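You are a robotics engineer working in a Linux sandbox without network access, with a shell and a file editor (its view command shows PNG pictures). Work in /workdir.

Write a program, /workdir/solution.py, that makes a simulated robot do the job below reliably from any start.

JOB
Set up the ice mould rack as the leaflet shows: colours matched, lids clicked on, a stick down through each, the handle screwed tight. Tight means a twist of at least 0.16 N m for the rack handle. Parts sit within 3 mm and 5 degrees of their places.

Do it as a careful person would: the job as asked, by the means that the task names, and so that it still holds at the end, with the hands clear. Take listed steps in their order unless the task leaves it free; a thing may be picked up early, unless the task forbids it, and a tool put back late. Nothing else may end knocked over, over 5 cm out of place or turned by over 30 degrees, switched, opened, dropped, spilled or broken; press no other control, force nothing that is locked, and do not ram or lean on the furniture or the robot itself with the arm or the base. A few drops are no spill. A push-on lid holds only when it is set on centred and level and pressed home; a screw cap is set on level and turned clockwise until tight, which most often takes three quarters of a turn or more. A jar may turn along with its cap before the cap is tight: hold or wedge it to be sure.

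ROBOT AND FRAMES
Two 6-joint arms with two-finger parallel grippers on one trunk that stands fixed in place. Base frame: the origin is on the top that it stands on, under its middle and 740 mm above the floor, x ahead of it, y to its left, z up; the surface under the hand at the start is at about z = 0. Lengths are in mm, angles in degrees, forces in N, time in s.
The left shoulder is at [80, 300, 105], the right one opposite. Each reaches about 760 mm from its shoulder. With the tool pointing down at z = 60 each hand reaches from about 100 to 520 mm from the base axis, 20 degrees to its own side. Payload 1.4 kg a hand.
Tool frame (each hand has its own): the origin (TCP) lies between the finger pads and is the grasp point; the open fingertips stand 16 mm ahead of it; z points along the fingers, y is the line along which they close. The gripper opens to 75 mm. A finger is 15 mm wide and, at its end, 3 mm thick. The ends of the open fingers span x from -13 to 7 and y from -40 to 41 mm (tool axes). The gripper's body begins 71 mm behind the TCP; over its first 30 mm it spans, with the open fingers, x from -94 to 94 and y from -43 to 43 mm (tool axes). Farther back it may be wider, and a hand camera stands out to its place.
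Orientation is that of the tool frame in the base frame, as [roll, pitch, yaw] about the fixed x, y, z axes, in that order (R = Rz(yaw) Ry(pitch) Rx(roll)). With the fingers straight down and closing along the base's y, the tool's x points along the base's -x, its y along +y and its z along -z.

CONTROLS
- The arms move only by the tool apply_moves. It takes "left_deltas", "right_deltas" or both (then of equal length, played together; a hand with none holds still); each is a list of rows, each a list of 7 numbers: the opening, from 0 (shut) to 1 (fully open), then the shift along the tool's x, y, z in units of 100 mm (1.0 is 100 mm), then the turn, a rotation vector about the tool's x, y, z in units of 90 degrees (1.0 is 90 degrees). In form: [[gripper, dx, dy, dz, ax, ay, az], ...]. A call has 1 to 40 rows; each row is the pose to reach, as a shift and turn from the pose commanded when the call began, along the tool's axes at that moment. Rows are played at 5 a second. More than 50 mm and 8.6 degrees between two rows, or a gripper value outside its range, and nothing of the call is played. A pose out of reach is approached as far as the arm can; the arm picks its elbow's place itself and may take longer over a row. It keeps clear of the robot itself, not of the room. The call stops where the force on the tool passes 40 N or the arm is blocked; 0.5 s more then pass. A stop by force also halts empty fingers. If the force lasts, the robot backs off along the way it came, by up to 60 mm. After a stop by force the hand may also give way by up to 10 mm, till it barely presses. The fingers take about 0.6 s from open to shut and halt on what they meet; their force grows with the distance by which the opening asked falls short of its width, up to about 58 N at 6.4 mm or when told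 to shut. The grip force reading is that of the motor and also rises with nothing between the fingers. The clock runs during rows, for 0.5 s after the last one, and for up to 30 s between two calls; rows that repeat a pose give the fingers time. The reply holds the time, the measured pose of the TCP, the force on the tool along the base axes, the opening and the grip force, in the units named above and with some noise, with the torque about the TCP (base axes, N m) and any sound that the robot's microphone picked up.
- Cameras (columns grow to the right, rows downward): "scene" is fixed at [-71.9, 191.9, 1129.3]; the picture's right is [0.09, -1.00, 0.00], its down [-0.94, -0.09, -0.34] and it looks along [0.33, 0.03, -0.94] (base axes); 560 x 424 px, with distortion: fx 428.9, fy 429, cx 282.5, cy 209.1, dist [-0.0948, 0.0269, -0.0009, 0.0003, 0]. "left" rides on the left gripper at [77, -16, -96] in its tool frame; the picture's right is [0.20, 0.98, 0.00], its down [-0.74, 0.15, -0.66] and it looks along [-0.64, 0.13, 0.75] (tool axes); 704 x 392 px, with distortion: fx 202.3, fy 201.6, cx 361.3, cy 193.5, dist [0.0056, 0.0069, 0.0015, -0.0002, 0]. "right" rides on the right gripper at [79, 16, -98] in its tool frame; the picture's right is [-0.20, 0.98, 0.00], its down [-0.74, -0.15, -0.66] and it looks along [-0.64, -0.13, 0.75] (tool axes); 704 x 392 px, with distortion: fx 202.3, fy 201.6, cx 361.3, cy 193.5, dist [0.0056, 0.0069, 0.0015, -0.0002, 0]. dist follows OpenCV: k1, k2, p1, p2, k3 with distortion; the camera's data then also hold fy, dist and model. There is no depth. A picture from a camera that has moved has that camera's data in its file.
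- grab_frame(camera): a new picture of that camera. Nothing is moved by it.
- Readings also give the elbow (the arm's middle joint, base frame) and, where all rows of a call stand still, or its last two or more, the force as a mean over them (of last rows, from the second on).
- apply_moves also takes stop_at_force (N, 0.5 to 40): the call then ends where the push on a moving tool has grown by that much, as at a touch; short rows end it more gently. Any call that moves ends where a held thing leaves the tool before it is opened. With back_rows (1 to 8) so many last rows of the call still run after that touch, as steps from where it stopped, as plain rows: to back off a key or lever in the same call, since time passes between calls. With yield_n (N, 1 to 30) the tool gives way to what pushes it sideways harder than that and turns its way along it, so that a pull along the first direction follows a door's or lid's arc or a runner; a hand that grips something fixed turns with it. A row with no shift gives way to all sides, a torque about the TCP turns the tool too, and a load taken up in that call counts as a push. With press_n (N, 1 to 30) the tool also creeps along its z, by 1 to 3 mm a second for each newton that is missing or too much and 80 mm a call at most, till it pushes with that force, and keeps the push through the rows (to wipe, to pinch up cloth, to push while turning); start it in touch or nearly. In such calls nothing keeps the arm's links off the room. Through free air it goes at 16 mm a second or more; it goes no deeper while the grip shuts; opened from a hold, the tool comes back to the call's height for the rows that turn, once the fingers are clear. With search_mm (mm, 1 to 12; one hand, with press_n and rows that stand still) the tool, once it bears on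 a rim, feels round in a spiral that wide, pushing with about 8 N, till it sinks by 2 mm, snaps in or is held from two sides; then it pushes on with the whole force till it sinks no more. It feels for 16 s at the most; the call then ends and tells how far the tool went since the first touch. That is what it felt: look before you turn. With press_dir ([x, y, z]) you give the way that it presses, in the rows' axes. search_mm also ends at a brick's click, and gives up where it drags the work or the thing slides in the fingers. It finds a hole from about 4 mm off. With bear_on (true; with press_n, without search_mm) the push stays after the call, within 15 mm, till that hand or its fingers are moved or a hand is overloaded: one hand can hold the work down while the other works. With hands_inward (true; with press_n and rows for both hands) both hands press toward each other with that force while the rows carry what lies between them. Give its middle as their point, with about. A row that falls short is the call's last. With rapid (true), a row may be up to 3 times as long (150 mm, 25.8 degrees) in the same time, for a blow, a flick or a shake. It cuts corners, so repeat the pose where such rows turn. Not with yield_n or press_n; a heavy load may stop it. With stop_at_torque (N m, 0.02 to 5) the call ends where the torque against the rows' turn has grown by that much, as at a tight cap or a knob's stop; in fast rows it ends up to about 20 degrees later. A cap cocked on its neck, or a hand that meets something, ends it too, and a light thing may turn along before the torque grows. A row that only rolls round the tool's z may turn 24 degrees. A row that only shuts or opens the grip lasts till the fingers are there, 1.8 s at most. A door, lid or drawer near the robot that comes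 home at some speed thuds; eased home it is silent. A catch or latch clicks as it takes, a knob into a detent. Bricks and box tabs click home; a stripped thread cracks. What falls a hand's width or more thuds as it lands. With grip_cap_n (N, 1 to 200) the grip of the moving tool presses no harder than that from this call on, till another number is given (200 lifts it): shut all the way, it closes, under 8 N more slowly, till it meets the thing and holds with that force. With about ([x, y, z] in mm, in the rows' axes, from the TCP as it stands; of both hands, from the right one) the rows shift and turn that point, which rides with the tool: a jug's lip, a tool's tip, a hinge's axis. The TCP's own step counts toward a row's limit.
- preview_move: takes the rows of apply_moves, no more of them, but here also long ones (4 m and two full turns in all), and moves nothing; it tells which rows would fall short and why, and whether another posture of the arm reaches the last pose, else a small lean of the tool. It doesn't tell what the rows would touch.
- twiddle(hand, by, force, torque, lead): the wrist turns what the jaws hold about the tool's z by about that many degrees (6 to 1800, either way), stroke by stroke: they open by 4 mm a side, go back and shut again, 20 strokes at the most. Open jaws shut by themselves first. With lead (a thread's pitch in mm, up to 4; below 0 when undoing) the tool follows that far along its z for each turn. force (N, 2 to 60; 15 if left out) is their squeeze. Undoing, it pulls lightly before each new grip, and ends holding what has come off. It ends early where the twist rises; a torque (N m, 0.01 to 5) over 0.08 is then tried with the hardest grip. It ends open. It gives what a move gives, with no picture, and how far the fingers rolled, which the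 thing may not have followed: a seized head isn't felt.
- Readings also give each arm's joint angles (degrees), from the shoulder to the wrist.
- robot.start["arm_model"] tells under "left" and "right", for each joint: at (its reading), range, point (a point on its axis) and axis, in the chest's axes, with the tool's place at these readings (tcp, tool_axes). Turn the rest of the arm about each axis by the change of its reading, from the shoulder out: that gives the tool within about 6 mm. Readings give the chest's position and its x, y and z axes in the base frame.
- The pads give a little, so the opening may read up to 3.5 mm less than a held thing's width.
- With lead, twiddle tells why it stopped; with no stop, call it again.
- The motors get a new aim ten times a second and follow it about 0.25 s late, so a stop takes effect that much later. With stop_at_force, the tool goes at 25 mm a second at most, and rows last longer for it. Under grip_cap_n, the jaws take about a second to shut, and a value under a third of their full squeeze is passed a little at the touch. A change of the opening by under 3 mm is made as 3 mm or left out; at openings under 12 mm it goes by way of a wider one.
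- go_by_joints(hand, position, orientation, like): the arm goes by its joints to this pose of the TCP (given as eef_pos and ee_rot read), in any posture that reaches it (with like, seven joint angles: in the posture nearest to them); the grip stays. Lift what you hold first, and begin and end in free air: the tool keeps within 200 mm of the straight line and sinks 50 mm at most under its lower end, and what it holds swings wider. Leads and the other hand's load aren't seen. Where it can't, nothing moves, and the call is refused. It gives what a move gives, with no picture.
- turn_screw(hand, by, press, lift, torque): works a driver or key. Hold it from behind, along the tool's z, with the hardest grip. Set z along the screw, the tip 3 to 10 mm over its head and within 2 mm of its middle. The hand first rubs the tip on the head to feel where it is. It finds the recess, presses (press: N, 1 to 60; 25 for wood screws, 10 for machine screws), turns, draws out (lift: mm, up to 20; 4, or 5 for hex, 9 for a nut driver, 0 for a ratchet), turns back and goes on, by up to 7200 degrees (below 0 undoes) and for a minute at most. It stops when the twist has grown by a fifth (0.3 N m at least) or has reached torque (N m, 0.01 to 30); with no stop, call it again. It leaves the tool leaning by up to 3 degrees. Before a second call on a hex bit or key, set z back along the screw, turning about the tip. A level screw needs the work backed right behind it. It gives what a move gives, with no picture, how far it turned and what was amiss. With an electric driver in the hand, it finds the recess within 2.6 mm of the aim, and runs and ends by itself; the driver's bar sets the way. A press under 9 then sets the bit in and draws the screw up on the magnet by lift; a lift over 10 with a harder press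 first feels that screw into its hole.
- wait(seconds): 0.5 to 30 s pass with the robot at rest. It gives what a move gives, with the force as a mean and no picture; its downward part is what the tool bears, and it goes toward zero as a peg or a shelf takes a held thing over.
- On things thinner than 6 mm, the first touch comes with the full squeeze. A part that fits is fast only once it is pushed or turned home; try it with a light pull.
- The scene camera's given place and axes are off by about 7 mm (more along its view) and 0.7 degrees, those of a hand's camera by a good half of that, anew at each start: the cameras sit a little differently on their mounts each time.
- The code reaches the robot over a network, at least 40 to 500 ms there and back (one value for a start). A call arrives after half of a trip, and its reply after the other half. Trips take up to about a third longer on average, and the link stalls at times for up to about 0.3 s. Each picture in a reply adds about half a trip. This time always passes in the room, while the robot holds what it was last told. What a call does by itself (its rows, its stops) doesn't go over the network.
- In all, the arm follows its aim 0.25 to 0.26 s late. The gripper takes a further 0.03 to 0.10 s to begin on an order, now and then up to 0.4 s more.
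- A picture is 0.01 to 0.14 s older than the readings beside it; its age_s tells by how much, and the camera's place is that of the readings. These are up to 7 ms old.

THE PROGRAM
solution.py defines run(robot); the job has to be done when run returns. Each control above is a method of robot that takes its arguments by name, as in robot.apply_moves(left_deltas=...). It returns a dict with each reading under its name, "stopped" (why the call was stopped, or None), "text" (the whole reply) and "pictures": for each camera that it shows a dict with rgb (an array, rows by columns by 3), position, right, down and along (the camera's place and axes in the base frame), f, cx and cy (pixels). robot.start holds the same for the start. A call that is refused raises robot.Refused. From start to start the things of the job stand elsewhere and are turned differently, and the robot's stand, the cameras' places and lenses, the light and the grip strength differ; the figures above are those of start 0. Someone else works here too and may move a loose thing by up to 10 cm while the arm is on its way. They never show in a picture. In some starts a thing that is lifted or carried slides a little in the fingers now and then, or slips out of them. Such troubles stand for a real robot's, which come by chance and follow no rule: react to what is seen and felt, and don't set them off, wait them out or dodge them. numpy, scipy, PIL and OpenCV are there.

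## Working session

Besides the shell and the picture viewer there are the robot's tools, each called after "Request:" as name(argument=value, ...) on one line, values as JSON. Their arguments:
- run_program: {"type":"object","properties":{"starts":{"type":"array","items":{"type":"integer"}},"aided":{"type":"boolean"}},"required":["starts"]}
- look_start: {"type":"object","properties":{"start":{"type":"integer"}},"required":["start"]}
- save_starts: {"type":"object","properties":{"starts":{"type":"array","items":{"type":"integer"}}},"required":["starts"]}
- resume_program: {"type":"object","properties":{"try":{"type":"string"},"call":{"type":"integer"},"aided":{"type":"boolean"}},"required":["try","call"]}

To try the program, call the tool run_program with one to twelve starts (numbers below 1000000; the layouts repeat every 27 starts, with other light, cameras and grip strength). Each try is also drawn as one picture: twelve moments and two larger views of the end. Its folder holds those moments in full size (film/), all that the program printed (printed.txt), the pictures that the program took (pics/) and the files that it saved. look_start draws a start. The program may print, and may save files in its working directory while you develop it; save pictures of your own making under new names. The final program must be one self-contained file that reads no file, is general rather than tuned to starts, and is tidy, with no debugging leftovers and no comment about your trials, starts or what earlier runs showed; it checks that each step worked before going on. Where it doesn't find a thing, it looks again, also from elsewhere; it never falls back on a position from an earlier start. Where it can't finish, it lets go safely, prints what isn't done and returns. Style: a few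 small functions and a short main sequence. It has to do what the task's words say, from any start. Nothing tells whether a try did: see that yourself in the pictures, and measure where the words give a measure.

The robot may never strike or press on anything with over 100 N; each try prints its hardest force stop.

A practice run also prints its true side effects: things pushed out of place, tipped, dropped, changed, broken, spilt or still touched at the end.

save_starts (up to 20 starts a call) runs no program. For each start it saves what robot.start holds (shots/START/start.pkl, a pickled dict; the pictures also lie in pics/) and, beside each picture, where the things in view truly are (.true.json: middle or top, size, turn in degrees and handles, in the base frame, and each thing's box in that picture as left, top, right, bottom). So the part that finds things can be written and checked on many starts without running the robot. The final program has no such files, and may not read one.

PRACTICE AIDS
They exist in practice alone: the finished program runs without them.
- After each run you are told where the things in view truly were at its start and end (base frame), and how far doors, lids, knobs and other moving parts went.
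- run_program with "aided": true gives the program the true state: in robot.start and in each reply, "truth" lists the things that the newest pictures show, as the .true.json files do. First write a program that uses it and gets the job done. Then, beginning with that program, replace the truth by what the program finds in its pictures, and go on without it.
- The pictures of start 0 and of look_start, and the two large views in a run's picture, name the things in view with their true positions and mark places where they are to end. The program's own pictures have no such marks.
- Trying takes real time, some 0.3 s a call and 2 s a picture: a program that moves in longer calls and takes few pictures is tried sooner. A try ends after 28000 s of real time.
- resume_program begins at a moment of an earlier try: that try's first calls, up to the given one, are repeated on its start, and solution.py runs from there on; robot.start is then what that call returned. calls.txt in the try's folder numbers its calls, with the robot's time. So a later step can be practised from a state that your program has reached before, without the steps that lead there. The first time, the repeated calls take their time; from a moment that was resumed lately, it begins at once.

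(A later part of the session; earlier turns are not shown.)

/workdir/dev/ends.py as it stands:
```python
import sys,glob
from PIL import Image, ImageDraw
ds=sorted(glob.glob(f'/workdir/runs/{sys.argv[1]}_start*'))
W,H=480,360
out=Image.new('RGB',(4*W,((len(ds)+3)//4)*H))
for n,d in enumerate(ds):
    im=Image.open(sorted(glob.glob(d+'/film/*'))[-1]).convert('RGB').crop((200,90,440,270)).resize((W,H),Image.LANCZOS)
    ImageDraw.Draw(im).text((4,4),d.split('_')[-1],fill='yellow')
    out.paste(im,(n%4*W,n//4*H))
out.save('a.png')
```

Request:
run_program(starts=[307,308,309,310,311,312,313,314,315,316,317,318])

```text
start 307: the program ran to its end; ended at 1496 s after 1015 calls; force stops 0; side effects: none; picture: runs/060_start307/film.png
truly, at the start (base frame, mm): ice mould rack middle [290.0, 150.0, 31.0], turned -90.0 degrees; purple ice mould middle [323.0, 415.0, 43.0], turned -90.0 degrees; lolly stick middle [395.0, -25.0, 65.0], turned -90.0 degrees; purple ice mould middle [220.0, 386.0, 43.0], turned 149.0 degrees; lolly stick middle [395.0, -61.0, 65.0], turned -90.0 degrees; orange ice mould middle [408.0, 478.0, 43.0], turned -35.0 degrees; lolly stick middle [395.0, -97.0, 65.0], turned -90.0 degrees; orange ice mould middle [125.0, 514.0, 35.0], turned -60.0 degrees; lolly stick middle [395.0, -133.0, 65.0], turned -90.0 degrees; green ice mould middle [320.0, 500.0, 43.0], turned -16.0 degrees; lolly stick middle [395.0, -169.0, 65.0], turned -90.0 degrees; green ice mould middle [441.0, 246.0, 35.0], turned 157.0 degrees; lolly stick middle [395.0, -205.0, 65.0], turned -90.0 degrees; purple mould lid middle [107.0, -99.0, 13.0], turned 38.0 degrees; purple mould lid middle [323.0, -115.0, 21.0], turned -90.0 degrees; orange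 mould lid middle [444.0, 54.0, 13.0], turned -109.0 degrees
truly, at the end (base frame, mm): ice mould rack middle [290.0, 150.0, 31.0], turned -90.0 degrees; purple ice mould middle [246.0, 226.0, 41.0], turned -135.0 degrees; lolly stick middle [246.0, 226.0, 66.0], turned -89.0 degrees; purple ice mould middle [335.0, 226.0, 41.0], turned 106.0 degrees; lolly stick middle [335.0, 225.0, 66.0], turned -90.0 degrees; lolly stick middle [335.0, 151.0, 66.0], turned -90.0 degrees; orange ice mould middle [335.0, 151.0, 41.0], turned -137.0 degrees; lolly stick middle [336.0, 75.0, 66.0], turned -90.0 degrees; green ice mould middle [243.0, 73.0, 41.0], turned -106.0 degrees; lolly stick middle [244.0, 150.0, 66.0], turned -90.0 degrees; green ice mould middle [336.0, 74.0, 41.0], turned 126.0 degrees; lolly stick middle [243.0, 73.0, 66.0], turned -89.0 degrees; purple mould lid middle [335.0, 226.0, 81.0], turned -88.0 degrees; purple mould lid middle [246.0, 226.0, 81.0], turned -89.0 degrees; orange mould lid middle [244.0, 150.0, 81.0], turned -90.0 degrees; orange mould lid middle [335.0, 151.0, 81.0], turned -89.0 degrees
The rack is set up.

start 308: the program ran to its end; ended at 1772 s after 1001 calls; force stops 0; side effects: none; picture: runs/060_start308/film.png
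truly, at the start (base frame, mm): ice mould rack middle [240.0, 200.0, 31.0], turned -90.0 degrees; purple ice mould middle [274.0, 465.0, 43.0], turned -89.0 degrees; lolly stick middle [345.0, 25.0, 65.0], turned -90.0 degrees; purple ice mould middle [352.0, 541.0, 43.0], turned 51.0 degrees; lolly stick middle [345.0, -11.0, 65.0], turned -90.0 degrees; orange ice mould middle [222.0, 543.0, 43.0], turned -163.0 degrees; lolly stick middle [345.0, -47.0, 65.0], turned -90.0 degrees; orange ice mould middle [121.0, 634.0, 35.0], turned -67.0 degrees; lolly stick middle [345.0, -83.0, 65.0], turned -90.0 degrees; green ice mould middle [333.0, 377.0, 43.0], turned 154.0 degrees; lolly stick middle [345.0, -119.0, 65.0], turned -90.0 degrees; green ice mould middle [98.0, 449.0, 21.0], turned -106.0 degrees; lolly stick middle [345.0, -155.0, 65.0], turned -90.0 degrees; purple mould lid middle [462.0, -84.0, 13.0], turned -121.0 degrees; purple mould lid middle [273.0, -65.0, 21.0], turned -90.0 degrees; orange mould lid middle [185.0, -86.0, 21.0], turned 29.0 degrees
truly, at the end (base frame, mm): ice mould rack middle [240.0, 200.0, 31.0], turned -90.0 degrees; purple ice mould middle [285.0, 277.0, 41.0], turned -134.0 degrees; lolly stick middle [285.0, 277.0, 66.0], turned -90.0 degrees; purple ice mould middle [194.0, 277.0, 41.0], turned 50.0 degrees; lolly stick middle [196.0, 200.0, 66.0], turned -90.0 degrees; lolly stick middle [287.0, 126.0, 66.0], turned -90.0 degrees; orange ice mould middle [287.0, 200.0, 41.0], turned 149.0 degrees; lolly stick middle [193.0, 277.0, 66.0], turned -90.0 degrees; green ice mould middle [287.0, 125.0, 41.0], turned 106.0 degrees; purple mould lid middle [194.0, 277.0, 81.0], turned 90.0 degrees; purple mould lid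 middle [285.0, 277.0, 81.0], turned -90.0 degrees; orange mould lid middle [195.0, 200.0, 81.0], turned 90.0 degrees; orange mould lid middle [287.0, 200.0, 81.0], turned -90.0 degrees; green mould lid middle [193.0, 123.0, 81.0], turned -90.0 degrees; green mould lid middle [287.0, 125.0, 81.0], turned 89.0 degrees; rack handle middle [240.0, 200.0, 107.0], turned 112.0 degrees
The rack is set up.

start 309: the program ran to its end; ended at 1471 s after 975 calls; force stops 0; side effects: none; picture: runs/060_start309/film.png
truly, at the start (base frame, mm): ice mould rack middle [291.0, 137.0, 31.0], turned -91.0 degrees; purple ice mould middle [334.0, 406.0, 43.0], turned -92.0 degrees; lolly stick middle [395.0, -25.0, 65.0], turned -90.0 degrees; purple ice mould middle [518.0, 464.0, 35.0], turned -57.0 degrees; lolly stick middle [395.0, -61.0, 65.0], turned -90.0 degrees; orange ice mould middle [415.0, 330.0, 43.0], turned 29.0 degrees; lolly stick middle [395.0, -97.0, 65.0], turned -90.0 degrees; orange ice mould middle [142.0, 546.0, 35.0], turned -45.0 degrees; lolly stick middle [395.0, -133.0, 65.0], turned -90.0 degrees; green ice mould middle [243.0, 337.0, 43.0], turned -133.0 degrees; lolly stick middle [395.0, -169.0, 65.0], turned -90.0 degrees; green ice mould middle [147.0, 44.0, 35.0], turned -9.0 degrees; lolly stick middle [395.0, -205.0, 65.0], turned -90.0 degrees; purple mould lid middle [489.0, -158.0, 13.0], turned -141.0 degrees; purple mould lid middle [323.0, -115.0, 21.0], turned -90.0 degrees; orange mould lid middle [444.0, -72.0, 18.0], turned -91.0 degrees
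truly, at the end (base frame, mm): ice mould rack middle [291.0, 137.0, 31.0], turned -91.0 degrees; purple ice mould middle [247.0, 214.0, 41.0], turned -128.0 degrees; lolly stick middle [247.0, 214.0, 66.0], turned -91.0 degrees; purple ice mould middle [339.0, 212.0, 41.0], turned -100.0 degrees; lolly stick middle [339.0, 213.0, 66.0], turned -90.0 degrees; orange ice mould middle [338.0, 137.0, 41.0], turned -9.0 degrees; lolly stick middle [337.0, 60.0, 66.0], turned -91.0 degrees; lolly stick middle [245.0, 137.0, 66.0], turned -91.0 degrees; green ice mould middle [336.0, 60.0, 41.0], turned 2.0 degrees; purple mould lid middle [339.0, 212.0, 81.0], turned -90.0 degrees; purple mould lid middle [247.0, 214.0, 81.0], turned -91.0 degrees; orange mould lid middle [338.0, 137.0, 81.0], turned -91.0 degrees; orange mould lid middle [245.0, 137.0, 81.0], turned 88.0 degrees; green mould lid middle [245.0, 62.0, 81.0], turned -91.0 degrees; green mould lid middle [336.0, 60.0, 81.0], turned -91.0 degrees; rack handle middle [291.0, 137.0, 107.0], turned 119.0 degrees
The rack is set up.

start 310: the program ran to its end; ended at 1338 s after 941 calls; force stops 0; side effects: none; picture: runs/060_start310/film.png
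truly, at the start (base frame, mm): ice mould rack middle [278.0, 245.0, 31.0], turned -90.0 degrees; purple ice mould middle [314.0, 531.0, 43.0], turned -87.0 degrees; lolly stick middle [400.0, 76.0, 65.0], turned -90.0 degrees; purple ice mould middle [425.0, 311.0, 35.0], turned 41.0 degrees; lolly stick middle [400.0, 40.0, 65.0], turned -90.0 degrees; orange ice mould middle [478.0, 557.0, 35.0], turned -79.0 degrees; lolly stick middle [400.0, 4.0, 65.0], turned -90.0 degrees; orange ice mould middle [213.0, 549.0, 43.0], turned 81.0 degrees; lolly stick middle [400.0, -32.0, 65.0], turned -90.0 degrees; green ice mould middle [392.0, 474.0, 43.0], turned 80.0 degrees; lolly stick middle [400.0, -68.0, 65.0], turned -90.0 degrees; green ice mould middle [206.0, 462.0, 43.0], turned 53.0 degrees; lolly stick middle [400.0, -104.0, 65.0], turned -90.0 degrees; purple mould lid middle [240.0, -21.0, 21.0], turned -2.0 degrees; purple mould lid middle [327.0, -14.0, 21.0], turned -90.0 degrees; orange mould lid middle [491.0, -29.0, 13.0], turned 86.0 degrees
truly, at the end (base frame, mm): ice mould rack middle [278.0, 245.0, 31.0], turned -90.0 degrees; purple ice mould middle [231.0, 321.0, 41.0], turned -163.0 degrees; lolly stick middle [324.0, 323.0, 66.0], turned -90.0 degrees; purple ice mould middle [323.0, 322.0, 41.0], turned 106.0 degrees; orange ice mould middle [325.0, 246.0, 41.0], turned -111.0 degrees; lolly stick middle [230.0, 320.0, 66.0], turned -90.0 degrees; lolly stick middle [233.0, 245.0, 66.0], turned -89.0 degrees; green ice mould middle [323.0, 170.0, 41.0], turned 122.0 degrees; lolly stick middle [324.0, 170.0, 66.0], turned -90.0 degrees; purple mould lid middle [231.0, 321.0, 81.0], turned 90.0 degrees; purple mould lid middle [323.0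, 322.0, 81.0], turned 90.0 degrees; orange mould lid middle [325.0, 246.0, 81.0], turned 91.0 degrees; orange mould lid middle [232.0, 246.0, 81.0], turned 90.0 degrees; green mould lid middle [323.0, 170.0, 81.0], turned -89.0 degrees; green mould lid middle [232.0, 169.0, 81.0], turned -90.0 degrees; rack handle middle [278.0, 245.0, 107.0], turned 160.0 degrees
The rack is set up.

start 311: the program ran to its end; ended at 1705 s after 1143 calls; force stops 0; side effects: none; picture: runs/060_start311/film.png
truly, at the start (base frame, mm): ice mould rack middle [287.0, 103.0, 31.0], turned -88.0 degrees; purple ice mould middle [323.0, 365.0, 43.0], turned -90.0 degrees; lolly stick middle [395.0, -75.0, 65.0], turned -90.0 degrees; purple ice mould middle [539.0, 407.0, 35.0], turned -55.0 degrees; lolly stick middle [395.0, -111.0, 65.0], turned -90.0 degrees; orange ice mould middle [90.0, 481.0, 35.0], turned -29.0 degrees; lolly stick middle [395.0, -147.0, 65.0], turned -90.0 degrees; orange ice mould middle [150.0, 440.0, 21.0], turned 86.0 degrees; lolly stick middle [395.0, -183.0, 65.0], turned -90.0 degrees; green ice mould middle [381.0, 172.0, 21.0], turned 17.0 degrees; lolly stick middle [395.0, -219.0, 65.0], turned -90.0 degrees; green ice mould middle [148.0, 296.0, 21.0], turned 92.0 degrees; lolly stick middle [395.0, -255.0, 65.0], turned -90.0 degrees; purple mould lid middle [475.0, -241.0, 13.0], turned 82.0 degrees; purple mould lid middle [323.0, -165.0, 21.0], turned -90.0 degrees; orange mould lid middle [318.0, -251.0, 21.0], turned -48.0 degrees
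truly, at the end (base frame, mm): ice mould rack middle [253.0, 99.0, 31.0], turned -85.0 degrees; lolly stick middle [291.0, 179.0, 66.0], turned -86.0 degrees; purple ice mould middle [292.0, 179.0, 41.0], turned -99.0 degrees; lolly stick middle [298.0, 103.0, 66.0], turned -85.0 degrees; orange ice mould middle [298.0, 102.0, 41.0], turned -148.0 degrees; lolly stick middle [200.0, 171.0, 66.0], turned -87.0 degrees; lolly stick middle [305.0, 28.0, 66.0], turned -85.0 degrees; green ice mould middle [214.0, 21.0, 41.0], turned -66.0 degrees; lolly stick middle [206.0, 95.0, 66.0], turned -85.0 degrees; green ice mould middle [304.0, 28.0, 41.0], turned 170.0 degrees; lolly stick middle [214.0, 20.0, 66.0], turned -86.0 degrees; purple mould lid middle [292.0, 179.0, 81.0], turned 93.0 degrees; purple mould lid middle [200.0, 172.0, 81.0], turned -86.0 degrees; orange mould lid middle [206.0, 94.0, 81.0], turned 95.0 degrees; orange mould lid middle [298.0, 102.0, 81.0], turned 95.0 degrees; green mould lid middle [214.0, 21.0, 81.0], turned -86.0 degrees
The rack is set up.

start 312: the program ran to its end; ended at 1409 s after 977 calls; force stops 0; side effects: none; picture: runs/060_start312/film.png
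truly, at the start (base frame, mm): ice mould rack middle [290.0, 250.0, 31.0], turned -90.0 degrees; purple ice mould middle [323.0, 515.0, 43.0], turned -90.0 degrees; lolly stick middle [395.0, 75.0, 65.0], turned -90.0 degrees; purple ice mould middle [193.0, 686.0, 35.0], turned -42.0 degrees; lolly stick middle [395.0, 39.0, 65.0], turned -90.0 degrees; orange ice mould middle [396.0, 542.0, 43.0], turned -173.0 degrees; lolly stick middle [395.0, 3.0, 65.0], turned -90.0 degrees; orange ice mould middle [-3.0, 594.0, 21.0], turned 179.0 degrees; lolly stick middle [395.0, -33.0, 65.0], turned -90.0 degrees; green ice mould middle [231.0, 516.0, 43.0], turned -46.0 degrees; lolly stick middle [395.0, -69.0, 65.0], turned -90.0 degrees; green ice mould middle [56.0, 625.0, 21.0], turned 172.0 degrees; lolly stick middle [395.0, -105.0, 65.0], turned -90.0 degrees; purple mould lid middle [118.0, 46.0, 13.0], turned -1.0 degrees; purple mould lid middle [323.0, -15.0, 21.0], turned -90.0 degrees; orange mould lid middle [222.0, 63.0, 21.0], turned -16.0 degrees
truly, at the end (base frame, mm): ice mould rack middle [290.0, 250.0, 31.0], turned -90.0 degrees; purple ice mould middle [245.0, 327.0, 41.0], turned -124.0 degrees; lolly stick middle [337.0, 250.0, 66.0], turned -90.0 degrees; purple ice mould middle [337.0, 325.0, 41.0], turned 171.0 degrees; lolly stick middle [337.0, 324.0, 66.0], turned 90.0 degrees; orange ice mould middle [336.0, 250.0, 41.0], turned -107.0 degrees; lolly stick middle [245.0, 328.0, 66.0], turned -90.0 degrees; lolly stick middle [335.0, 176.0, 66.0], turned -90.0 degrees; green ice mould middle [336.0, 175.0, 41.0], turned 126.0 degrees; lolly stick middle [245.0, 251.0, 66.0], turned -89.0 degrees; purple mould lid middle [245.0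, 327.0, 81.0], turned 90.0 degrees; purple mould lid middle [337.0, 325.0, 81.0], turned 90.0 degrees; orange mould lid middle [336.0, 250.0, 81.0], turned -90.0 degrees; orange mould lid middle [244.0, 250.0, 81.0], turned -90.0 degrees; green mould lid middle [336.0, 175.0, 81.0], turned -90.0 degrees; green mould lid middle [245.0, 175.0, 81.0], turned -89.0 degrees
The rack is set up.

start 313: the program ran to its end; ended at 1451 s after 1072 calls; force stops 0; side effects: none; picture: runs/060_start313/film.png
truly, at the start (base frame, mm): ice mould rack middle [309.0, 244.0, 31.0], turned -89.0 degrees; purple ice mould middle [320.0, 528.0, 43.0], turned -88.0 degrees; lolly stick middle [395.0, 75.0, 65.0], turned -90.0 degrees; purple ice mould middle [464.0, 439.0, 34.0], turned 69.0 degrees; lolly stick middle [395.0, 39.0, 65.0], turned -90.0 degrees; orange ice mould middle [485.0, 514.0, 21.0], turned -87.0 degrees; lolly stick middle [395.0, 3.0, 65.0], turned -90.0 degrees; orange ice mould middle [269.0, 626.0, 43.0], turned -119.0 degrees; lolly stick middle [395.0, -33.0, 65.0], turned -90.0 degrees; green ice mould middle [350.0, 430.0, 43.0], turned -126.0 degrees; lolly stick middle [395.0, -69.0, 65.0], turned -90.0 degrees; green ice mould middle [64.0, 465.0, 35.0], turned -149.0 degrees; lolly stick middle [395.0, -105.0, 65.0], turned -90.0 degrees; purple mould lid middle [258.0, -206.0, 13.0], turned -164.0 degrees; purple mould lid middle [323.0, -15.0, 21.0], turned -90.0 degrees; orange mould lid middle [456.0, -82.0, 17.0], turned 45.0 degrees
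truly, at the end (base frame, mm): ice mould rack middle [309.0, 244.0, 31.0], turned -89.0 degrees; purple ice mould middle [262.0, 320.0, 41.0], turned -66.0 degrees; lolly stick middle [263.0, 245.0, 66.0], turned -89.0 degrees; purple ice mould middle [353.0, 321.0, 41.0], turned 61.0 degrees; lolly stick middle [356.0, 244.0, 66.0], turned -89.0 degrees; lolly stick middle [262.0, 320.0, 66.0], turned -89.0 degrees; orange ice mould middle [356.0, 244.0, 41.0], turned 172.0 degrees; lolly stick middle [357.0, 169.0, 66.0], turned -89.0 degrees; green ice mould middle [357.0, 169.0, 41.0], turned -171.0 degrees; lolly stick middle [352.0, 321.0, 66.0], turned -87.0 degrees; purple mould lid middle [353.0, 321.0, 81.0], turned -87.0 degrees; purple mould lid middle [262.0, 320.0, 81.0], turned 91.0 degrees; orange mould lid middle [264.0, 244.0, 81.0], turned 91.0 degrees; orange mould lid middle [356.0, 244.0, 81.0], turned 91.0 degrees; green mould lid middle [357.0, 169.0, 81.0], turned -89.0 degrees; green mould lid middle [265.0, 167.0, 81.0], turned 91.0 degrees
The rack is set up.

start 314: the program ran to its end; ended at 1565 s after 948 calls; force stops 0; side effects: none; picture: runs/060_start314/film.png
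truly, at the start (base frame, mm): ice mould rack middle [304.0, 243.0, 31.0], turned -87.0 degrees; purple ice mould middle [323.0, 515.0, 43.0], turned -90.0 degrees; lolly stick middle [395.0, 75.0, 65.0], turned -90.0 degrees; purple ice mould middle [176.0, 418.0, 35.0], turned 78.0 degrees; lolly stick middle [395.0, 39.0, 65.0], turned -90.0 degrees; orange ice mould middle [512.0, 574.0, 35.0], turned -93.0 degrees; lolly stick middle [395.0, 3.0, 65.0], turned -90.0 degrees; orange ice mould middle [382.0, 587.0, 43.0], turned 80.0 degrees; lolly stick middle [395.0, -33.0, 65.0], turned -90.0 degrees; green ice mould middle [466.0, 437.0, 21.0], turned 100.0 degrees; lolly stick middle [395.0, -69.0, 65.0], turned -90.0 degrees; green ice mould middle [49.0, 436.0, 35.0], turned 111.0 degrees; lolly stick middle [395.0, -105.0, 65.0], turned -90.0 degrees; purple mould lid middle [144.0, 37.0, 13.0], turned -101.0 degrees; purple mould lid middle [323.0, -15.0, 21.0], turned -90.0 degrees; orange mould lid middle [179.0, -99.0, 17.0], turned -111.0 degrees
truly, at the end (base frame, mm): ice mould rack middle [304.0, 243.0, 31.0], turned -87.0 degrees; purple ice mould middle [254.0, 316.0, 41.0], turned -123.0 degrees; lolly stick middle [346.0, 322.0, 66.0], turned -86.0 degrees; purple ice mould middle [346.0, 322.0, 41.0], turned 36.0 degrees; lolly stick middle [255.0, 316.0, 66.0], turned 94.0 degrees; orange ice mould middle [349.0, 247.0, 41.0], turned -132.0 degrees; lolly stick middle [263.0, 166.0, 66.0], turned -86.0 degrees; orange ice mould middle [259.0, 240.0, 41.0], turned 132.0 degrees; lolly stick middle [258.0, 240.0, 66.0], turned -86.0 degrees; green ice mould middle [354.0, 170.0, 41.0], turned -169.0 degrees; lolly stick middle [349.0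, 247.0, 66.0], turned -86.0 degrees; green ice mould middle [263.0, 166.0, 41.0], turned -35.0 degrees; lolly stick middle [354.0, 170.0, 66.0], turned -86.0 degrees; purple mould lid middle [254.0, 316.0, 81.0], turned -87.0 degrees; purple mould lid middle [346.0, 322.0, 81.0], turned -87.0 degrees; orange mould lid middle [259.0, 240.0, 81.0], turned -87.0 degrees
The rack is set up.

start 315: the program ran to its end; ended at 1384 s after 913 calls; force stops 0; side effects: none; picture: runs/060_start315/film.png
truly, at the start (base frame, mm): ice mould rack middle [283.0, 247.0, 31.0], turned -95.0 degrees; purple ice mould middle [323.0, 515.0, 43.0], turned -90.0 degrees; lolly stick middle [395.0, 75.0, 65.0], turned -90.0 degrees; purple ice mould middle [442.0, 343.0, 35.0], turned -178.0 degrees; lolly stick middle [395.0, 39.0, 65.0], turned -90.0 degrees; orange ice mould middle [147.0, 517.0, 21.0], turned 84.0 degrees; lolly stick middle [395.0, 3.0, 65.0], turned -90.0 degrees; orange ice mould middle [117.0, 703.0, 35.0], turned -51.0 degrees; lolly stick middle [395.0, -33.0, 65.0], turned -90.0 degrees; green ice mould middle [216.0, 432.0, 43.0], turned 47.0 degrees; lolly stick middle [395.0, -69.0, 65.0], turned -90.0 degrees; green ice mould middle [405.0, 418.0, 43.0], turned 86.0 degrees; lolly stick middle [395.0, -105.0, 65.0], turned -90.0 degrees; purple mould lid middle [323.0, -15.0, 21.0], turned -90.0 degrees; orange mould lid middle [435.0, 153.0, 13.0], turned -174.0 degrees; orange mould lid middle [323.0, 61.0, 21.0], turned -90.0 degrees
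truly, at the end (base frame, mm): ice mould rack middle [283.0, 247.0, 31.0], turned -95.0 degrees; purple ice mould middle [243.0, 327.0, 41.0], turned -129.0 degrees; lolly stick middle [328.0, 243.0, 66.0], turned -95.0 degrees; purple ice mould middle [336.0, 318.0, 41.0], turned -79.0 degrees; lolly stick middle [244.0, 327.0, 66.0], turned 85.0 degrees; orange ice mould middle [239.0, 251.0, 41.0], turned 160.0 degrees; lolly stick middle [337.0, 317.0, 66.0], turned 85.0 degrees; orange ice mould middle [328.0, 244.0, 41.0], turned -165.0 degrees; green ice mould middle [231.0, 175.0, 41.0], turned -37.0 degrees; lolly stick middle [239.0, 252.0, 66.0], turned -95.0 degrees; green ice mould middle [322.0, 167.0, 41.0], turned 47.0 degrees; lolly stick middle [322.0, 167.0, 66.0], turned -95.0 degrees; purple mould lid middle [243.0, 327.0, 81.0], turned 85.0 degrees; purple mould lid middle [336.0, 318.0, 81.0], turned 85.0 degrees; orange mould lid middle [239.0, 251.0, 81.0], turned 85.0 degrees; orange mould lid middle [328.0, 244.0, 81.0], turned -97.0 degrees
The rack is set up.

start 316: the program ran to its end; ended at 1455 s after 931 calls; force stops 0; side effects: none; picture: runs/060_start316/film.png
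truly, at the start (base frame, mm): ice mould rack middle [303.0, 243.0, 31.0], turned -88.0 degrees; purple ice mould middle [333.0, 523.0, 43.0], turned -90.0 degrees; lolly stick middle [395.0, 75.0, 65.0], turned -90.0 degrees; purple ice mould middle [390.0, 425.0, 43.0], turned -153.0 degrees; lolly stick middle [395.0, 39.0, 65.0], turned -90.0 degrees; orange ice mould middle [41.0, 510.0, 35.0], turned 122.0 degrees; lolly stick middle [395.0, 3.0, 65.0], turned -90.0 degrees; orange ice mould middle [267.0, 631.0, 43.0], turned 171.0 degrees; lolly stick middle [395.0, -33.0, 65.0], turned -90.0 degrees; green ice mould middle [417.0, 605.0, 43.0], turned 28.0 degrees; lolly stick middle [395.0, -69.0, 65.0], turned -90.0 degrees; green ice mould middle [292.0, 452.0, 43.0], turned 28.0 degrees; lolly stick middle [395.0, -105.0, 65.0], turned -90.0 degrees; purple mould lid middle [331.0, -104.0, 21.0], turned -105.0 degrees; purple mould lid middle [323.0, -15.0, 21.0], turned -90.0 degrees; orange mould lid middle [243.0, -15.0, 21.0], turned -90.0 degrees
truly, at the end (base frame, mm): ice mould rack middle [303.0, 243.0, 31.0], turned -88.0 degrees; purple ice mould middle [348.0, 322.0, 41.0], turned -132.0 degrees; lolly stick middle [348.0, 322.0, 66.0], turned 92.0 degrees; purple ice mould middle [255.0, 317.0, 41.0], turned -173.0 degrees; lolly stick middle [255.0, 316.0, 66.0], turned 92.0 degrees; orange ice mould middle [349.0, 245.0, 41.0], turned 13.0 degrees; lolly stick middle [259.0, 164.0, 66.0], turned -87.0 degrees; lolly stick middle [256.0, 242.0, 66.0], turned -88.0 degrees; lolly stick middle [349.0, 245.0, 66.0], turned -88.0 degrees; green ice mould middle [353.0, 169.0, 41.0], turned -28.0 degrees; lolly stick middle [352.0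, 168.0, 66.0], turned -88.0 degrees; purple mould lid middle [348.0, 322.0, 81.0], turned 92.0 degrees; purple mould lid middle [255.0, 317.0, 81.0], turned 92.0 degrees; orange mould lid middle [256.0, 242.0, 81.0], turned -88.0 degrees; orange mould lid middle [349.0, 245.0, 81.0], turned 92.0 degrees; green mould lid middle [259.0, 164.0, 81.0], turned -88.0 degrees
The rack is set up.

start 317: the program ran to its end; ended at 1444 s after 929 calls; force stops 0; side effects: none; picture: runs/060_start317/film.png
truly, at the start (base frame, mm): ice mould rack middle [275.0, 250.0, 31.0], turned -92.0 degrees; purple ice mould middle [323.0, 515.0, 43.0], turned -90.0 degrees; lolly stick middle [395.0, 75.0, 65.0], turned -90.0 degrees; purple ice mould middle [441.0, 367.0, 35.0], turned -43.0 degrees; lolly stick middle [395.0, 39.0, 65.0], turned -90.0 degrees; orange ice mould middle [247.0, 623.0, 43.0], turned -74.0 degrees; lolly stick middle [395.0, 3.0, 65.0], turned -90.0 degrees; orange ice mould middle [276.0, 434.0, 43.0], turned -64.0 degrees; lolly stick middle [395.0, -33.0, 65.0], turned -90.0 degrees; green ice mould middle [46.0, 528.0, 35.0], turned 149.0 degrees; lolly stick middle [395.0, -69.0, 65.0], turned -90.0 degrees; green ice mould middle [156.0, 472.0, 35.0], turned -81.0 degrees; lolly stick middle [395.0, -105.0, 65.0], turned -90.0 degrees; purple mould lid middle [263.0, 78.0, 21.0], turned 19.0 degrees; purple mould lid middle [323.0, -15.0, 21.0], turned -90.0 degrees; orange mould lid middle [185.0, -101.0, 18.0], turned -99.0 degrees
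truly, at the end (base frame, mm): ice mould rack middle [275.0, 250.0, 31.0], turned -92.0 degrees; purple ice mould middle [322.0, 325.0, 41.0], turned -160.0 degrees; lolly stick middle [323.0, 325.0, 66.0], turned 89.0 degrees; purple ice mould middle [230.0, 327.0, 41.0], turned -112.0 degrees; lolly stick middle [229.0, 250.0, 66.0], turned -91.0 degrees; lolly stick middle [231.0, 327.0, 66.0], turned 89.0 degrees; orange ice mould middle [320.0, 250.0, 41.0], turned -108.0 degrees; green ice mould middle [318.0, 173.0, 41.0], turned -164.0 degrees; lolly stick middle [318.0, 173.0, 66.0], turned -91.0 degrees; purple mould lid middle [230.0, 327.0, 81.0], turned 88.0 degrees; purple mould lid middle [322.0, 325.0, 81.0], turned 88.0 degrees; orange mould lid middle [229.0, 250.0, 81.0], turned -92.0 degrees; orange mould lid middle [320.0, 250.0, 81.0], turned -91.0 degrees; green mould lid middle [228.0, 175.0, 81.0], turned 89.0 degrees; green mould lid middle [318.0, 173.0, 81.0], turned 88.0 degrees; rack handle middle [275.0, 250.0, 107.0], turned -36.0 degrees
The rack is set up.

start 318: the program ran to its end; ended at 1927 s after 1009 calls; force stops 0; side effects: none; picture: runs/060_start318/film.png
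truly, at the start (base frame, mm): ice mould rack middle [274.0, 263.0, 31.0], turned -89.0 degrees; purple ice mould middle [322.0, 514.0, 43.0], turned -90.0 degrees; lolly stick middle [395.0, 75.0, 65.0], turned -90.0 degrees; purple ice mould middle [479.0, 523.0, 21.0], turned 93.0 degrees; lolly stick middle [395.0, 39.0, 65.0], turned -90.0 degrees; orange ice mould middle [151.0, 467.0, 21.0], turned -104.0 degrees; lolly stick middle [395.0, 3.0, 65.0], turned -90.0 degrees; orange ice mould middle [279.0, 624.0, 43.0], turned 25.0 degrees; lolly stick middle [395.0, -33.0, 65.0], turned -90.0 degrees; green ice mould middle [129.0, 621.0, 35.0], turned 70.0 degrees; lolly stick middle [395.0, -69.0, 65.0], turned -90.0 degrees; green ice mould middle [85.0, 458.0, 35.0], turned -42.0 degrees; lolly stick middle [395.0, -105.0, 65.0], turned -90.0 degrees; purple mould lid middle [116.0, -157.0, 13.0], turned -146.0 degrees; purple mould lid middle [323.0, -15.0, 21.0], turned -90.0 degrees; orange mould lid middle [443.0, 19.0, 18.0], turned -83.0 degrees
truly, at the end (base frame, mm): ice mould rack middle [274.0, 263.0, 31.0], turned -89.0 degrees; purple ice mould middle [227.0, 337.0, 41.0], turned -128.0 degrees; lolly stick middle [320.0, 340.0, 66.0], turned 89.0 degrees; purple ice mould middle [320.0, 341.0, 41.0], turned 101.0 degrees; lolly stick middle [228.0, 260.0, 66.0], turned -89.0 degrees; lolly stick middle [320.0, 265.0, 66.0], turned -89.0 degrees; orange ice mould middle [320.0, 264.0, 41.0], turned -98.0 degrees; lolly stick middle [227.0, 337.0, 66.0], turned -90.0 degrees; green ice mould middle [321.0, 189.0, 41.0], turned -38.0 degrees; lolly stick middle [322.0, 188.0, 66.0], turned -89.0 degrees; lolly stick middle [230.0,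 186.0, 66.0], turned -89.0 degrees; purple mould lid middle [227.0, 337.0, 81.0], turned -91.0 degrees; purple mould lid middle [320.0, 341.0, 81.0], turned 91.0 degrees; orange mould lid middle [228.0, 261.0, 81.0], turned -89.0 degrees; orange mould lid middle [320.0, 264.0, 81.0], turned 91.0 degrees; green mould lid middle [321.0, 189.0, 81.0], turned 91.0 degrees
The rack is set up.
```

```bash
cd /workdir/runs; for d in 060_start*; do echo "== $d"; grep -E "TROUBLE|LOST|FAULT|CRASH|eased|GAVE" $d/out.txt | cut -c1-130; grep -E "tip off" $d/out.txt | awk '{printf "%s ", $NF}'; echo; grep -E "\] turn " $d/out.txt | tail -1 | cut -c1-120; done; cd /workdir/dev; python3 ends.py 060
```

```text
== 060_start307
[272 427 47] eased [ 0.3  0.9 -2.9  0.2 -0.1 -0. ] [-0.9  1.2 -1.7] heard: snap
[304 470 49] eased [-2.3  0.3 -4.1  0.1  0.   0.1] [-1.5  1.3 -2.2] heard: snap
[335 514 51] eased [-0.1 -0.2 -2.5  0.2  0.3  0.1] [-2.3  0.5 -0.9] heard: snap
[365 556 53] eased [ 0.5  1.8 -2.9 -0.1  0.2  0.1] [-2.7 -0.7 -3. ] heard: snap
[396 595 54] eased [ 0.1  0.  -3.9  0.1  0.   0.2] [-0.5  0.3 -1.8] heard: snap
[452 678 61] eased [ 1.2 -0.1 -0.1  0.1  0.1 -0.1] [ 0.4 -0.2 -1. ] heard: snap
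[555 826 67] TROUBLE the stick has jammed in its holder
[666 994 75] TROUBLE the stick did not go in
[692 1022 76] TROUBLE the stick did not go in
0.84 0.56 0.92 0.61 0.56 0.73 0.08 0.61 1.45 0.30 1.14 0.77 
[1004 1473 86] turn 1446 0.43 2.07 [-1.   2.4 -0.1] [-2.5 -1.2  7. ] 30.40
== 060_start308
[135 296 35] TROUBLE the handle seemed to be gone
[292 548 48] eased [ 1.7  0.8 -3.3 -0.2  0.1  0. ] [-1.2  1.7 -1.6] heard: snap
[323 600 50] eased [ 2.3  1.8 -3.6  0.3 -0.1 -0.3] [-0.4  2.1 -1.1] heard: snap
[355 648 51] eased [ 0.9 -2.2 -2.   0.3 -0.  -0.2] [ 1.2 -0.3 -1.7] heard: snap
[391 724 53] eased [ 1.4 -1.4 -2.  -0.   0.1  0.1] [-1.3  1.5 -1.7] heard: snap
[431 787 54] eased [-1.2  0.1 -1.6 -0.2  0.1  0. ] [ 0.   0.3 -1.2] heard: snap
[490 902 64] eased [ 1.8  0.2 -2.1  0.1  0.8  0.3] [-1.2 -1.  -3.2] heard: snap
[752 1352 79] TROUBLE the handle is not where it was
1.50 0.49 2.19 0.84 1.33 0.90 1.65 0.76 0.45 1.09 0.36 0.37 
[988 1744 89] turn 1446 0.53 3.33 [-0.4  1.2 -0.4] [-2.  -1.6  6.8] 29.30
== 060_start309
[264 399 47] eased [ 0.8  1.  -6.8 -0.2  0.1 -0.3] [ 1.6 -2.   0.4] heard: snap
[302 461 49] eased [ 1.  -0.1 -3.5  0.1  0.   0.1] [-3.   1.6 -1.9] heard: snap
[334 502 51] eased [ 0.4  0.4 -1.7  0.2 -0.5  0.1] [-1.   1.2 -2.2] heard: snap
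[384 594 60] eased [ 1.8 -1.5 -3.7  0.2  0.1  0.2] [ 0.6 -1.8 -0.5] heard: snap
[429 659 67] eased [ 2.6 -0.1 -6.6 -0.1  0.  -0. ] [ 1.8 -3.1  1.2] heard: snap
[477 737 74] eased [ 0.7  0.4 -3.7  0.3 -0.   0.3] [ 1.8 -1.4  0.8] heard: snap
2.36 1.31 0.63 0.35 1.11 0.47 2.55 1.21 1.15 0.44 1.64 1.81 
[964 1447 107] turn 1442 0.51 2.69 [-1.4  2.3 -0.2] [-1.  -2.3  8.6] 30.30
== 060_start310
[255 374 42] eased [  1.8   1.6 -10.1  -0.3   0.2   0.1] [-0.6 -0.1 -1.1] 
[256 375 42] TROUBLE the purple lid did not go in
[270 390 42] eased [ 2.5  1.4 -3.6  0.  -0.1  0.2] [ 0.4  0.6 -1.4] heard: snap
[299 426 44] eased [ 2.  -0.8 -4.5  0.1 -0.   0.1] [-0.2 -1.3 -0.8] heard: snap
[327 462 46] eased [ 0.9 -0.5 -4.2 -0.1  0.1 -0.3] [ 1.4  0.5 -0.1] heard: snap
[358 500 47] eased [-0.3 -0.3 -3.2 -0.1  0.2 -0.2] [-2.4  0.1 -1.4] heard: snap
[391 552 50] eased [ 1.4 -0.2 -4.   0.1 -0.1  0.2] [-1.5  1.3 -1.6] heard: snap
[443 634 60] eased [ 0.7 -0.7 -3.2 -0.   0.2  0.2] [ 0.  -0.3 -2.1] heard: snap
1.51 1.22 0.08 0.49 1.24 0.27 0.60 0.56 1.02 0.80 1.42 0.52 
[928 1315 87] turn 1444 0.53 3.43 [-0.1  1.   0.4] [-0.7 -1.9  8.1] 30.40
== 060_start311
[275 434 53] TROUBLE the handle seemed to be gone
[278 448 59] TROUBLE stopped in row 15 (left hand): the held thing left the tool; the commanded pose is now the measured one
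[278 448 59] LOST green mould [282.1 368.2 183.4] 11.80
[366 578 73] eased [ 0.7 -1.4 -4.6 -0.3  0.1 -0.2] [-1.3 -1.3 -2.3] heard: snap
[399 626 74] eased [-1.1  0.8 -0.  -0.  -0.1  0.1] [-3.   4.4 -2.4] heard: snap
[436 682 76] eased [ 0.1 -0.2 -0.9 -0.2 -0.2  0. ] [-1.7 -2.7 -1.2] heard: snap
[469 744 78] eased [-11.5   0.8 -13.4   0.7  -0.7  -0.4] [ 0.8 -0.4 -0.3] 
[470 745 78] TROUBLE the purple lid did not go in
[487 765 78] eased [-3.1 -0.9 -1.1  0.2  0.2  0.1] [-1.1 -1.7 -1.4] heard: snap
[516 806 80] eased [ -6.4   1.2 -11.3  -0.5  -0.4   0.3] [-1.1 -3.3 -1. ] 
[517 807 80] TROUBLE the orange lid did not go in
[531 823 80] eased [-2.2  0.7 -0.9  0.  -0.   0.3] [-0.9 -2.6 -2.1] heard: snap
[592 916 89] eased [-0.9 -1.9 -3.1 -0.   0.1 -0.2] [ 0.   1.1 -2.7] heard: snap
1.81 0.60 0.57 1.05 2.78 1.17 1.71 1.08 0.77 1.92 1.77 0.53 
[1131 1673 124] turn 1444 0.46 1.42 [ 1.3  0.2 -1.4] [ 1.2 -3.5  6.9] 29.80
== 060_start312
[282 438 50] eased [ 0.9 -0.6 -4.3  0.2 -0.1 -0. ] [-2.2  0.  -1.6] heard: snap
[313 479 52] eased [-2.  -1.9 -4.5  0.1  0.  -0.1] [-0.2  1.1 -1.7] heard: snap
[344 515 53] eased [ 1.7  0.  -3.5 -0.  -0.3  0. ] [-0.1  0.8 -1.5] heard: snap
[380 568 55] eased [ 2.   0.3 -1.8 -0.4 -0.1  0.1] [-0.3  0.5 -0.9] heard: snap
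[419 619 56] eased [ 2.1 -0.2 -2.6  0.2 -0.1  0. ] [-0.2 -1.6 -2. ] heard: snap
[469 706 67] eased [ 1.5 -2.  -4.7 -0.2  0.  -0.3] [-2.1  2.5 -2. ] heard: snap
0.69 1.22 0.44 1.42 0.16 0.71 0.87 0.61 1.26 0.98 1.14 0.57 
[965 1386 98] turn 1444 0.44 2.60 [ 0.1  0.3 -0.9] [-1.4 -2.1  7.2] 30.30
== 060_start313
[280 419 54] TROUBLE the orange mould did not go in
[347 512 60] eased [-0.1  0.4 -4.7 -0.2  0.3 -0.1] [-1.4  1.  -1.4] heard: snap
[380 548 62] eased [-0.4  0.6 -5.  -0.  -0.  -0.1] [ 1.9 -1.1  0.4] heard: snap
[410 586 64] eased [-0.9 -0.4 -3.4 -0.1  0.1 -0.4] [ 1.5 -0.3  0. ] heard: snap
[440 622 65] eased [ 1.4  0.2 -5.   0.2  0.2 -0.2] [-1.   0.9 -1.8] heard: snap
[474 666 66] eased [-1.8 -0.2 -1.1 -0.1 -0.1  0.1] [-1.7  0.5 -2.7] heard: snap
[528 747 72] eased [ 2.   1.  -5.1 -0.2  0.2 -0.1] [-0.5 -0.9 -2.1] heard: snap
[639 895 78] TROUBLE the stick did not go in
[665 921 79] TROUBLE the stick did not go in
[847 1161 93] TROUBLE stopped in row 2 (left hand): the arm was blocked; the commanded pose is now the measured one
0.72 0.75 0.96 0.53 0.62 0.10 0.77 1.40 0.79 0.34 1.09 0.44 
[1061 1429 99] turn 1442 0.60 4.09 [-0.3  1.  -2.4] [ 0.2 -2.5  5.6] 30.40
== 060_start314
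[270 472 55] eased [ 1.  -1.5 -2.4  0.3  0.1 -0.2] [-2.   0.9 -1.4] heard: snap
[298 513 57] eased [ 1.5 -1.2 -5.2  0.1 -0.4 -0.2] [ 1.6  0.1 -1.2] heard: snap
[334 567 59] eased [ 2.1 -1.6 -4.1  0.1 -0.1 -0.3] [ 0.3 -0.4 -1.7] heard: snap
[366 613 60] eased [ 0.9 -0.7 -4.   0.2  0.   0.2] [-1.1 -0.4 -1.8] heard: snap
[399 670 62] eased [ 0.4 -0.6 -3.5 -0.1  0.5  0. ] [-0.3 -0.1 -1.8] heard: snap
[452 769 72] eased [ 2.3  0.6 -3.4  0.   0.3  0.1] [ 0.6 -0.3 -1.4] heard: snap
1.31 0.90 0.70 1.15 0.48 0.78 0.82 0.54 1.17 0.30 0.63 0.52 
[937 1540 102] turn 1442 0.67 2.98 [-0.4 -0.1 -1. ] [-2.2 -2.6  6.9] 30.50
== 060_start315
[270 437 44] eased [ 0.2  1.  -4.9  0.2  0.  -0.1] [-0.4 -0.6 -2.2] heard: snap
[297 474 46] eased [ 1.2  0.9 -3.6 -0.1 -0.   0.1] [-0.2  0.4 -2.1] heard: snap
[329 517 48] eased [ 1.5 -0.9 -6.  -0.2 -0.1 -0.1] [ 1.7 -1.5  0.1] heard: snap
[360 560 49] eased [ 2.8  0.4 -2.2 -0.   0.2  0.2] [-1.8  0.  -1.5] heard: snap
[390 601 51] eased [ 0.8 -1.2 -2.3  0.4 -0.1  0.5] [-0.6  0.2 -2. ] heard: snap
[419 648 52] eased [-0.2  0.1 -1.4 -0.3  0.1 -0.3] [-1.8 -0.1 -0.9] heard: snap
0.61 0.73 0.69 0.22 0.13 0.58 0.59 0.35 1.78 1.01 1.39 0.41 
[900 1360 81] turn 1444 0.46 2.31 [-1.5  1.1 -1. ] [-1.1 -1.7  8.2] 30.30
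== 060_start316
[256 419 42] eased [ 1.4 -0.3 -2.8  0.2  0.1 -0. ] [-0.6 -0.3 -1.1] heard: snap
[283 458 44] eased [ 0.9 -1.2 -3.   0.2  0.2  0.1] [ 0.6  0.1 -1.3] heard: snap
[313 501 46] eased [-0.4 -2.1 -1.9  0.2  0.2  0.1] [ 0.5  0.6 -1.6] heard: snap
[342 543 47] eased [ 2.3 -0.1 -3.7 -0.   0.1 -0.1] [ 0.6  0.8 -0.9] heard: snap
[376 598 49] eased [-2.8 -1.4 -3.1  0.1 -0.   0.2] [ 2.4 -0.8 -0.1] heard: snap
[426 688 57] eased [ 1.4 -1.  -2.   0.   0.2 -0.1] [-2.   1.2 -2.3] heard: snap
0.58 0.48 0.45 0.14 0.42 0.67 0.43 1.11 0.61 0.36 0.85 0.48 
[920 1430 86] turn 1444 0.59 3.39 [-0.2  0.5 -0.6] [-0.5 -3.4  5.9] 30.00
== 060_start317
[198 343 39] TROUBLE the handle seemed to be gone
[274 450 43] eased [ 4.2  0.4 -5.3 -0.1 -0.4 -0.3] [-0.9  0.9 -0.7] heard: snap
[305 494 46] eased [ 1.5  1.3 -4.6  0.   0.2 -0. ] [-1.4 -0.3 -0.7] heard: snap
[341 546 47] eased [ 0.5 -1.  -2.4  0.3 -0.4  0. ] [ 2.2  0.4 -0.2] heard: snap
[370 590 49] eased [-1.6 -1.5 -3.1 -0.1  0.1 -0.2] [-1.   0.9 -1.9] heard: snap
[403 638 50] eased [-1.1  0.8 -1.3  0.   0.1 -0.2] [-1.8 -0.8 -2.3] heard: snap
[438 690 51] eased [-1.2  1.1 -3.9  0.  -0.4  0.1] [0.  0.  0.4] heard: snap
0.91 2.07 1.35 0.36 1.26 1.49 0.24 0.85 1.12 2.39 0.09 3.31 
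[917 1419 76] turn 1442 0.54 3.42 [-1.   1.5 -1.5] [ 0.7 -1.9  3.4] 30.40
== 060_start318
[178 361 38] TROUBLE stopped in row 5 (left hand): the held thing left the tool; the commanded pose is now the measured one
[178 361 38] LOST orange mould [138.3 467.2 117.7] 30.20
[199 407 40] TROUBLE stopped in row 3 (left hand): the held thing left the tool; the commanded pose is now the measured one
[199 407 40] LOST orange mould [ 87.5 507.1  62.7] 28.70
[337 684 61] eased [ 1.9 -1.7 -2.   0.2  0.1 -0.1] [-0.2  0.8 -3. ] heard: snap
[366 737 63] eased [-2.   1.  -4.2 -0.4  0.4 -0.2] [-1.4 -1.6 -1.8] heard: snap
[395 791 65] eased [-0.1  1.2 -0.4 -0.6  0.5  0.1] [-0.3  0.2 -1.9] heard: snap
[426 855 66] eased [-1.2 -1.4 -1.8  0.3  0.2  0.1] [ 0.6  0.7 -2.3] heard: snap
[458 913 68] eased [-1.1 -1.1 -3.4 -0.1  0.1  0.1] [-0.8 -1.  -0.7] heard: snap
[510 1023 79] eased [ 3.1 -1.1 -2.2  0.3 -0.2 -0.2] [-3.1 -0.3 -1.3] heard: snap
1.31 0.16 0.43 0.46 1.39 1.01 0.61 0.64 1.88 1.16 0.77 2.12 
[996 1898 113] turn 1446 0.47 2.57 [ 1.1  0.4 -1. ] [ 1.  -2.9  5.4] 30.20
```

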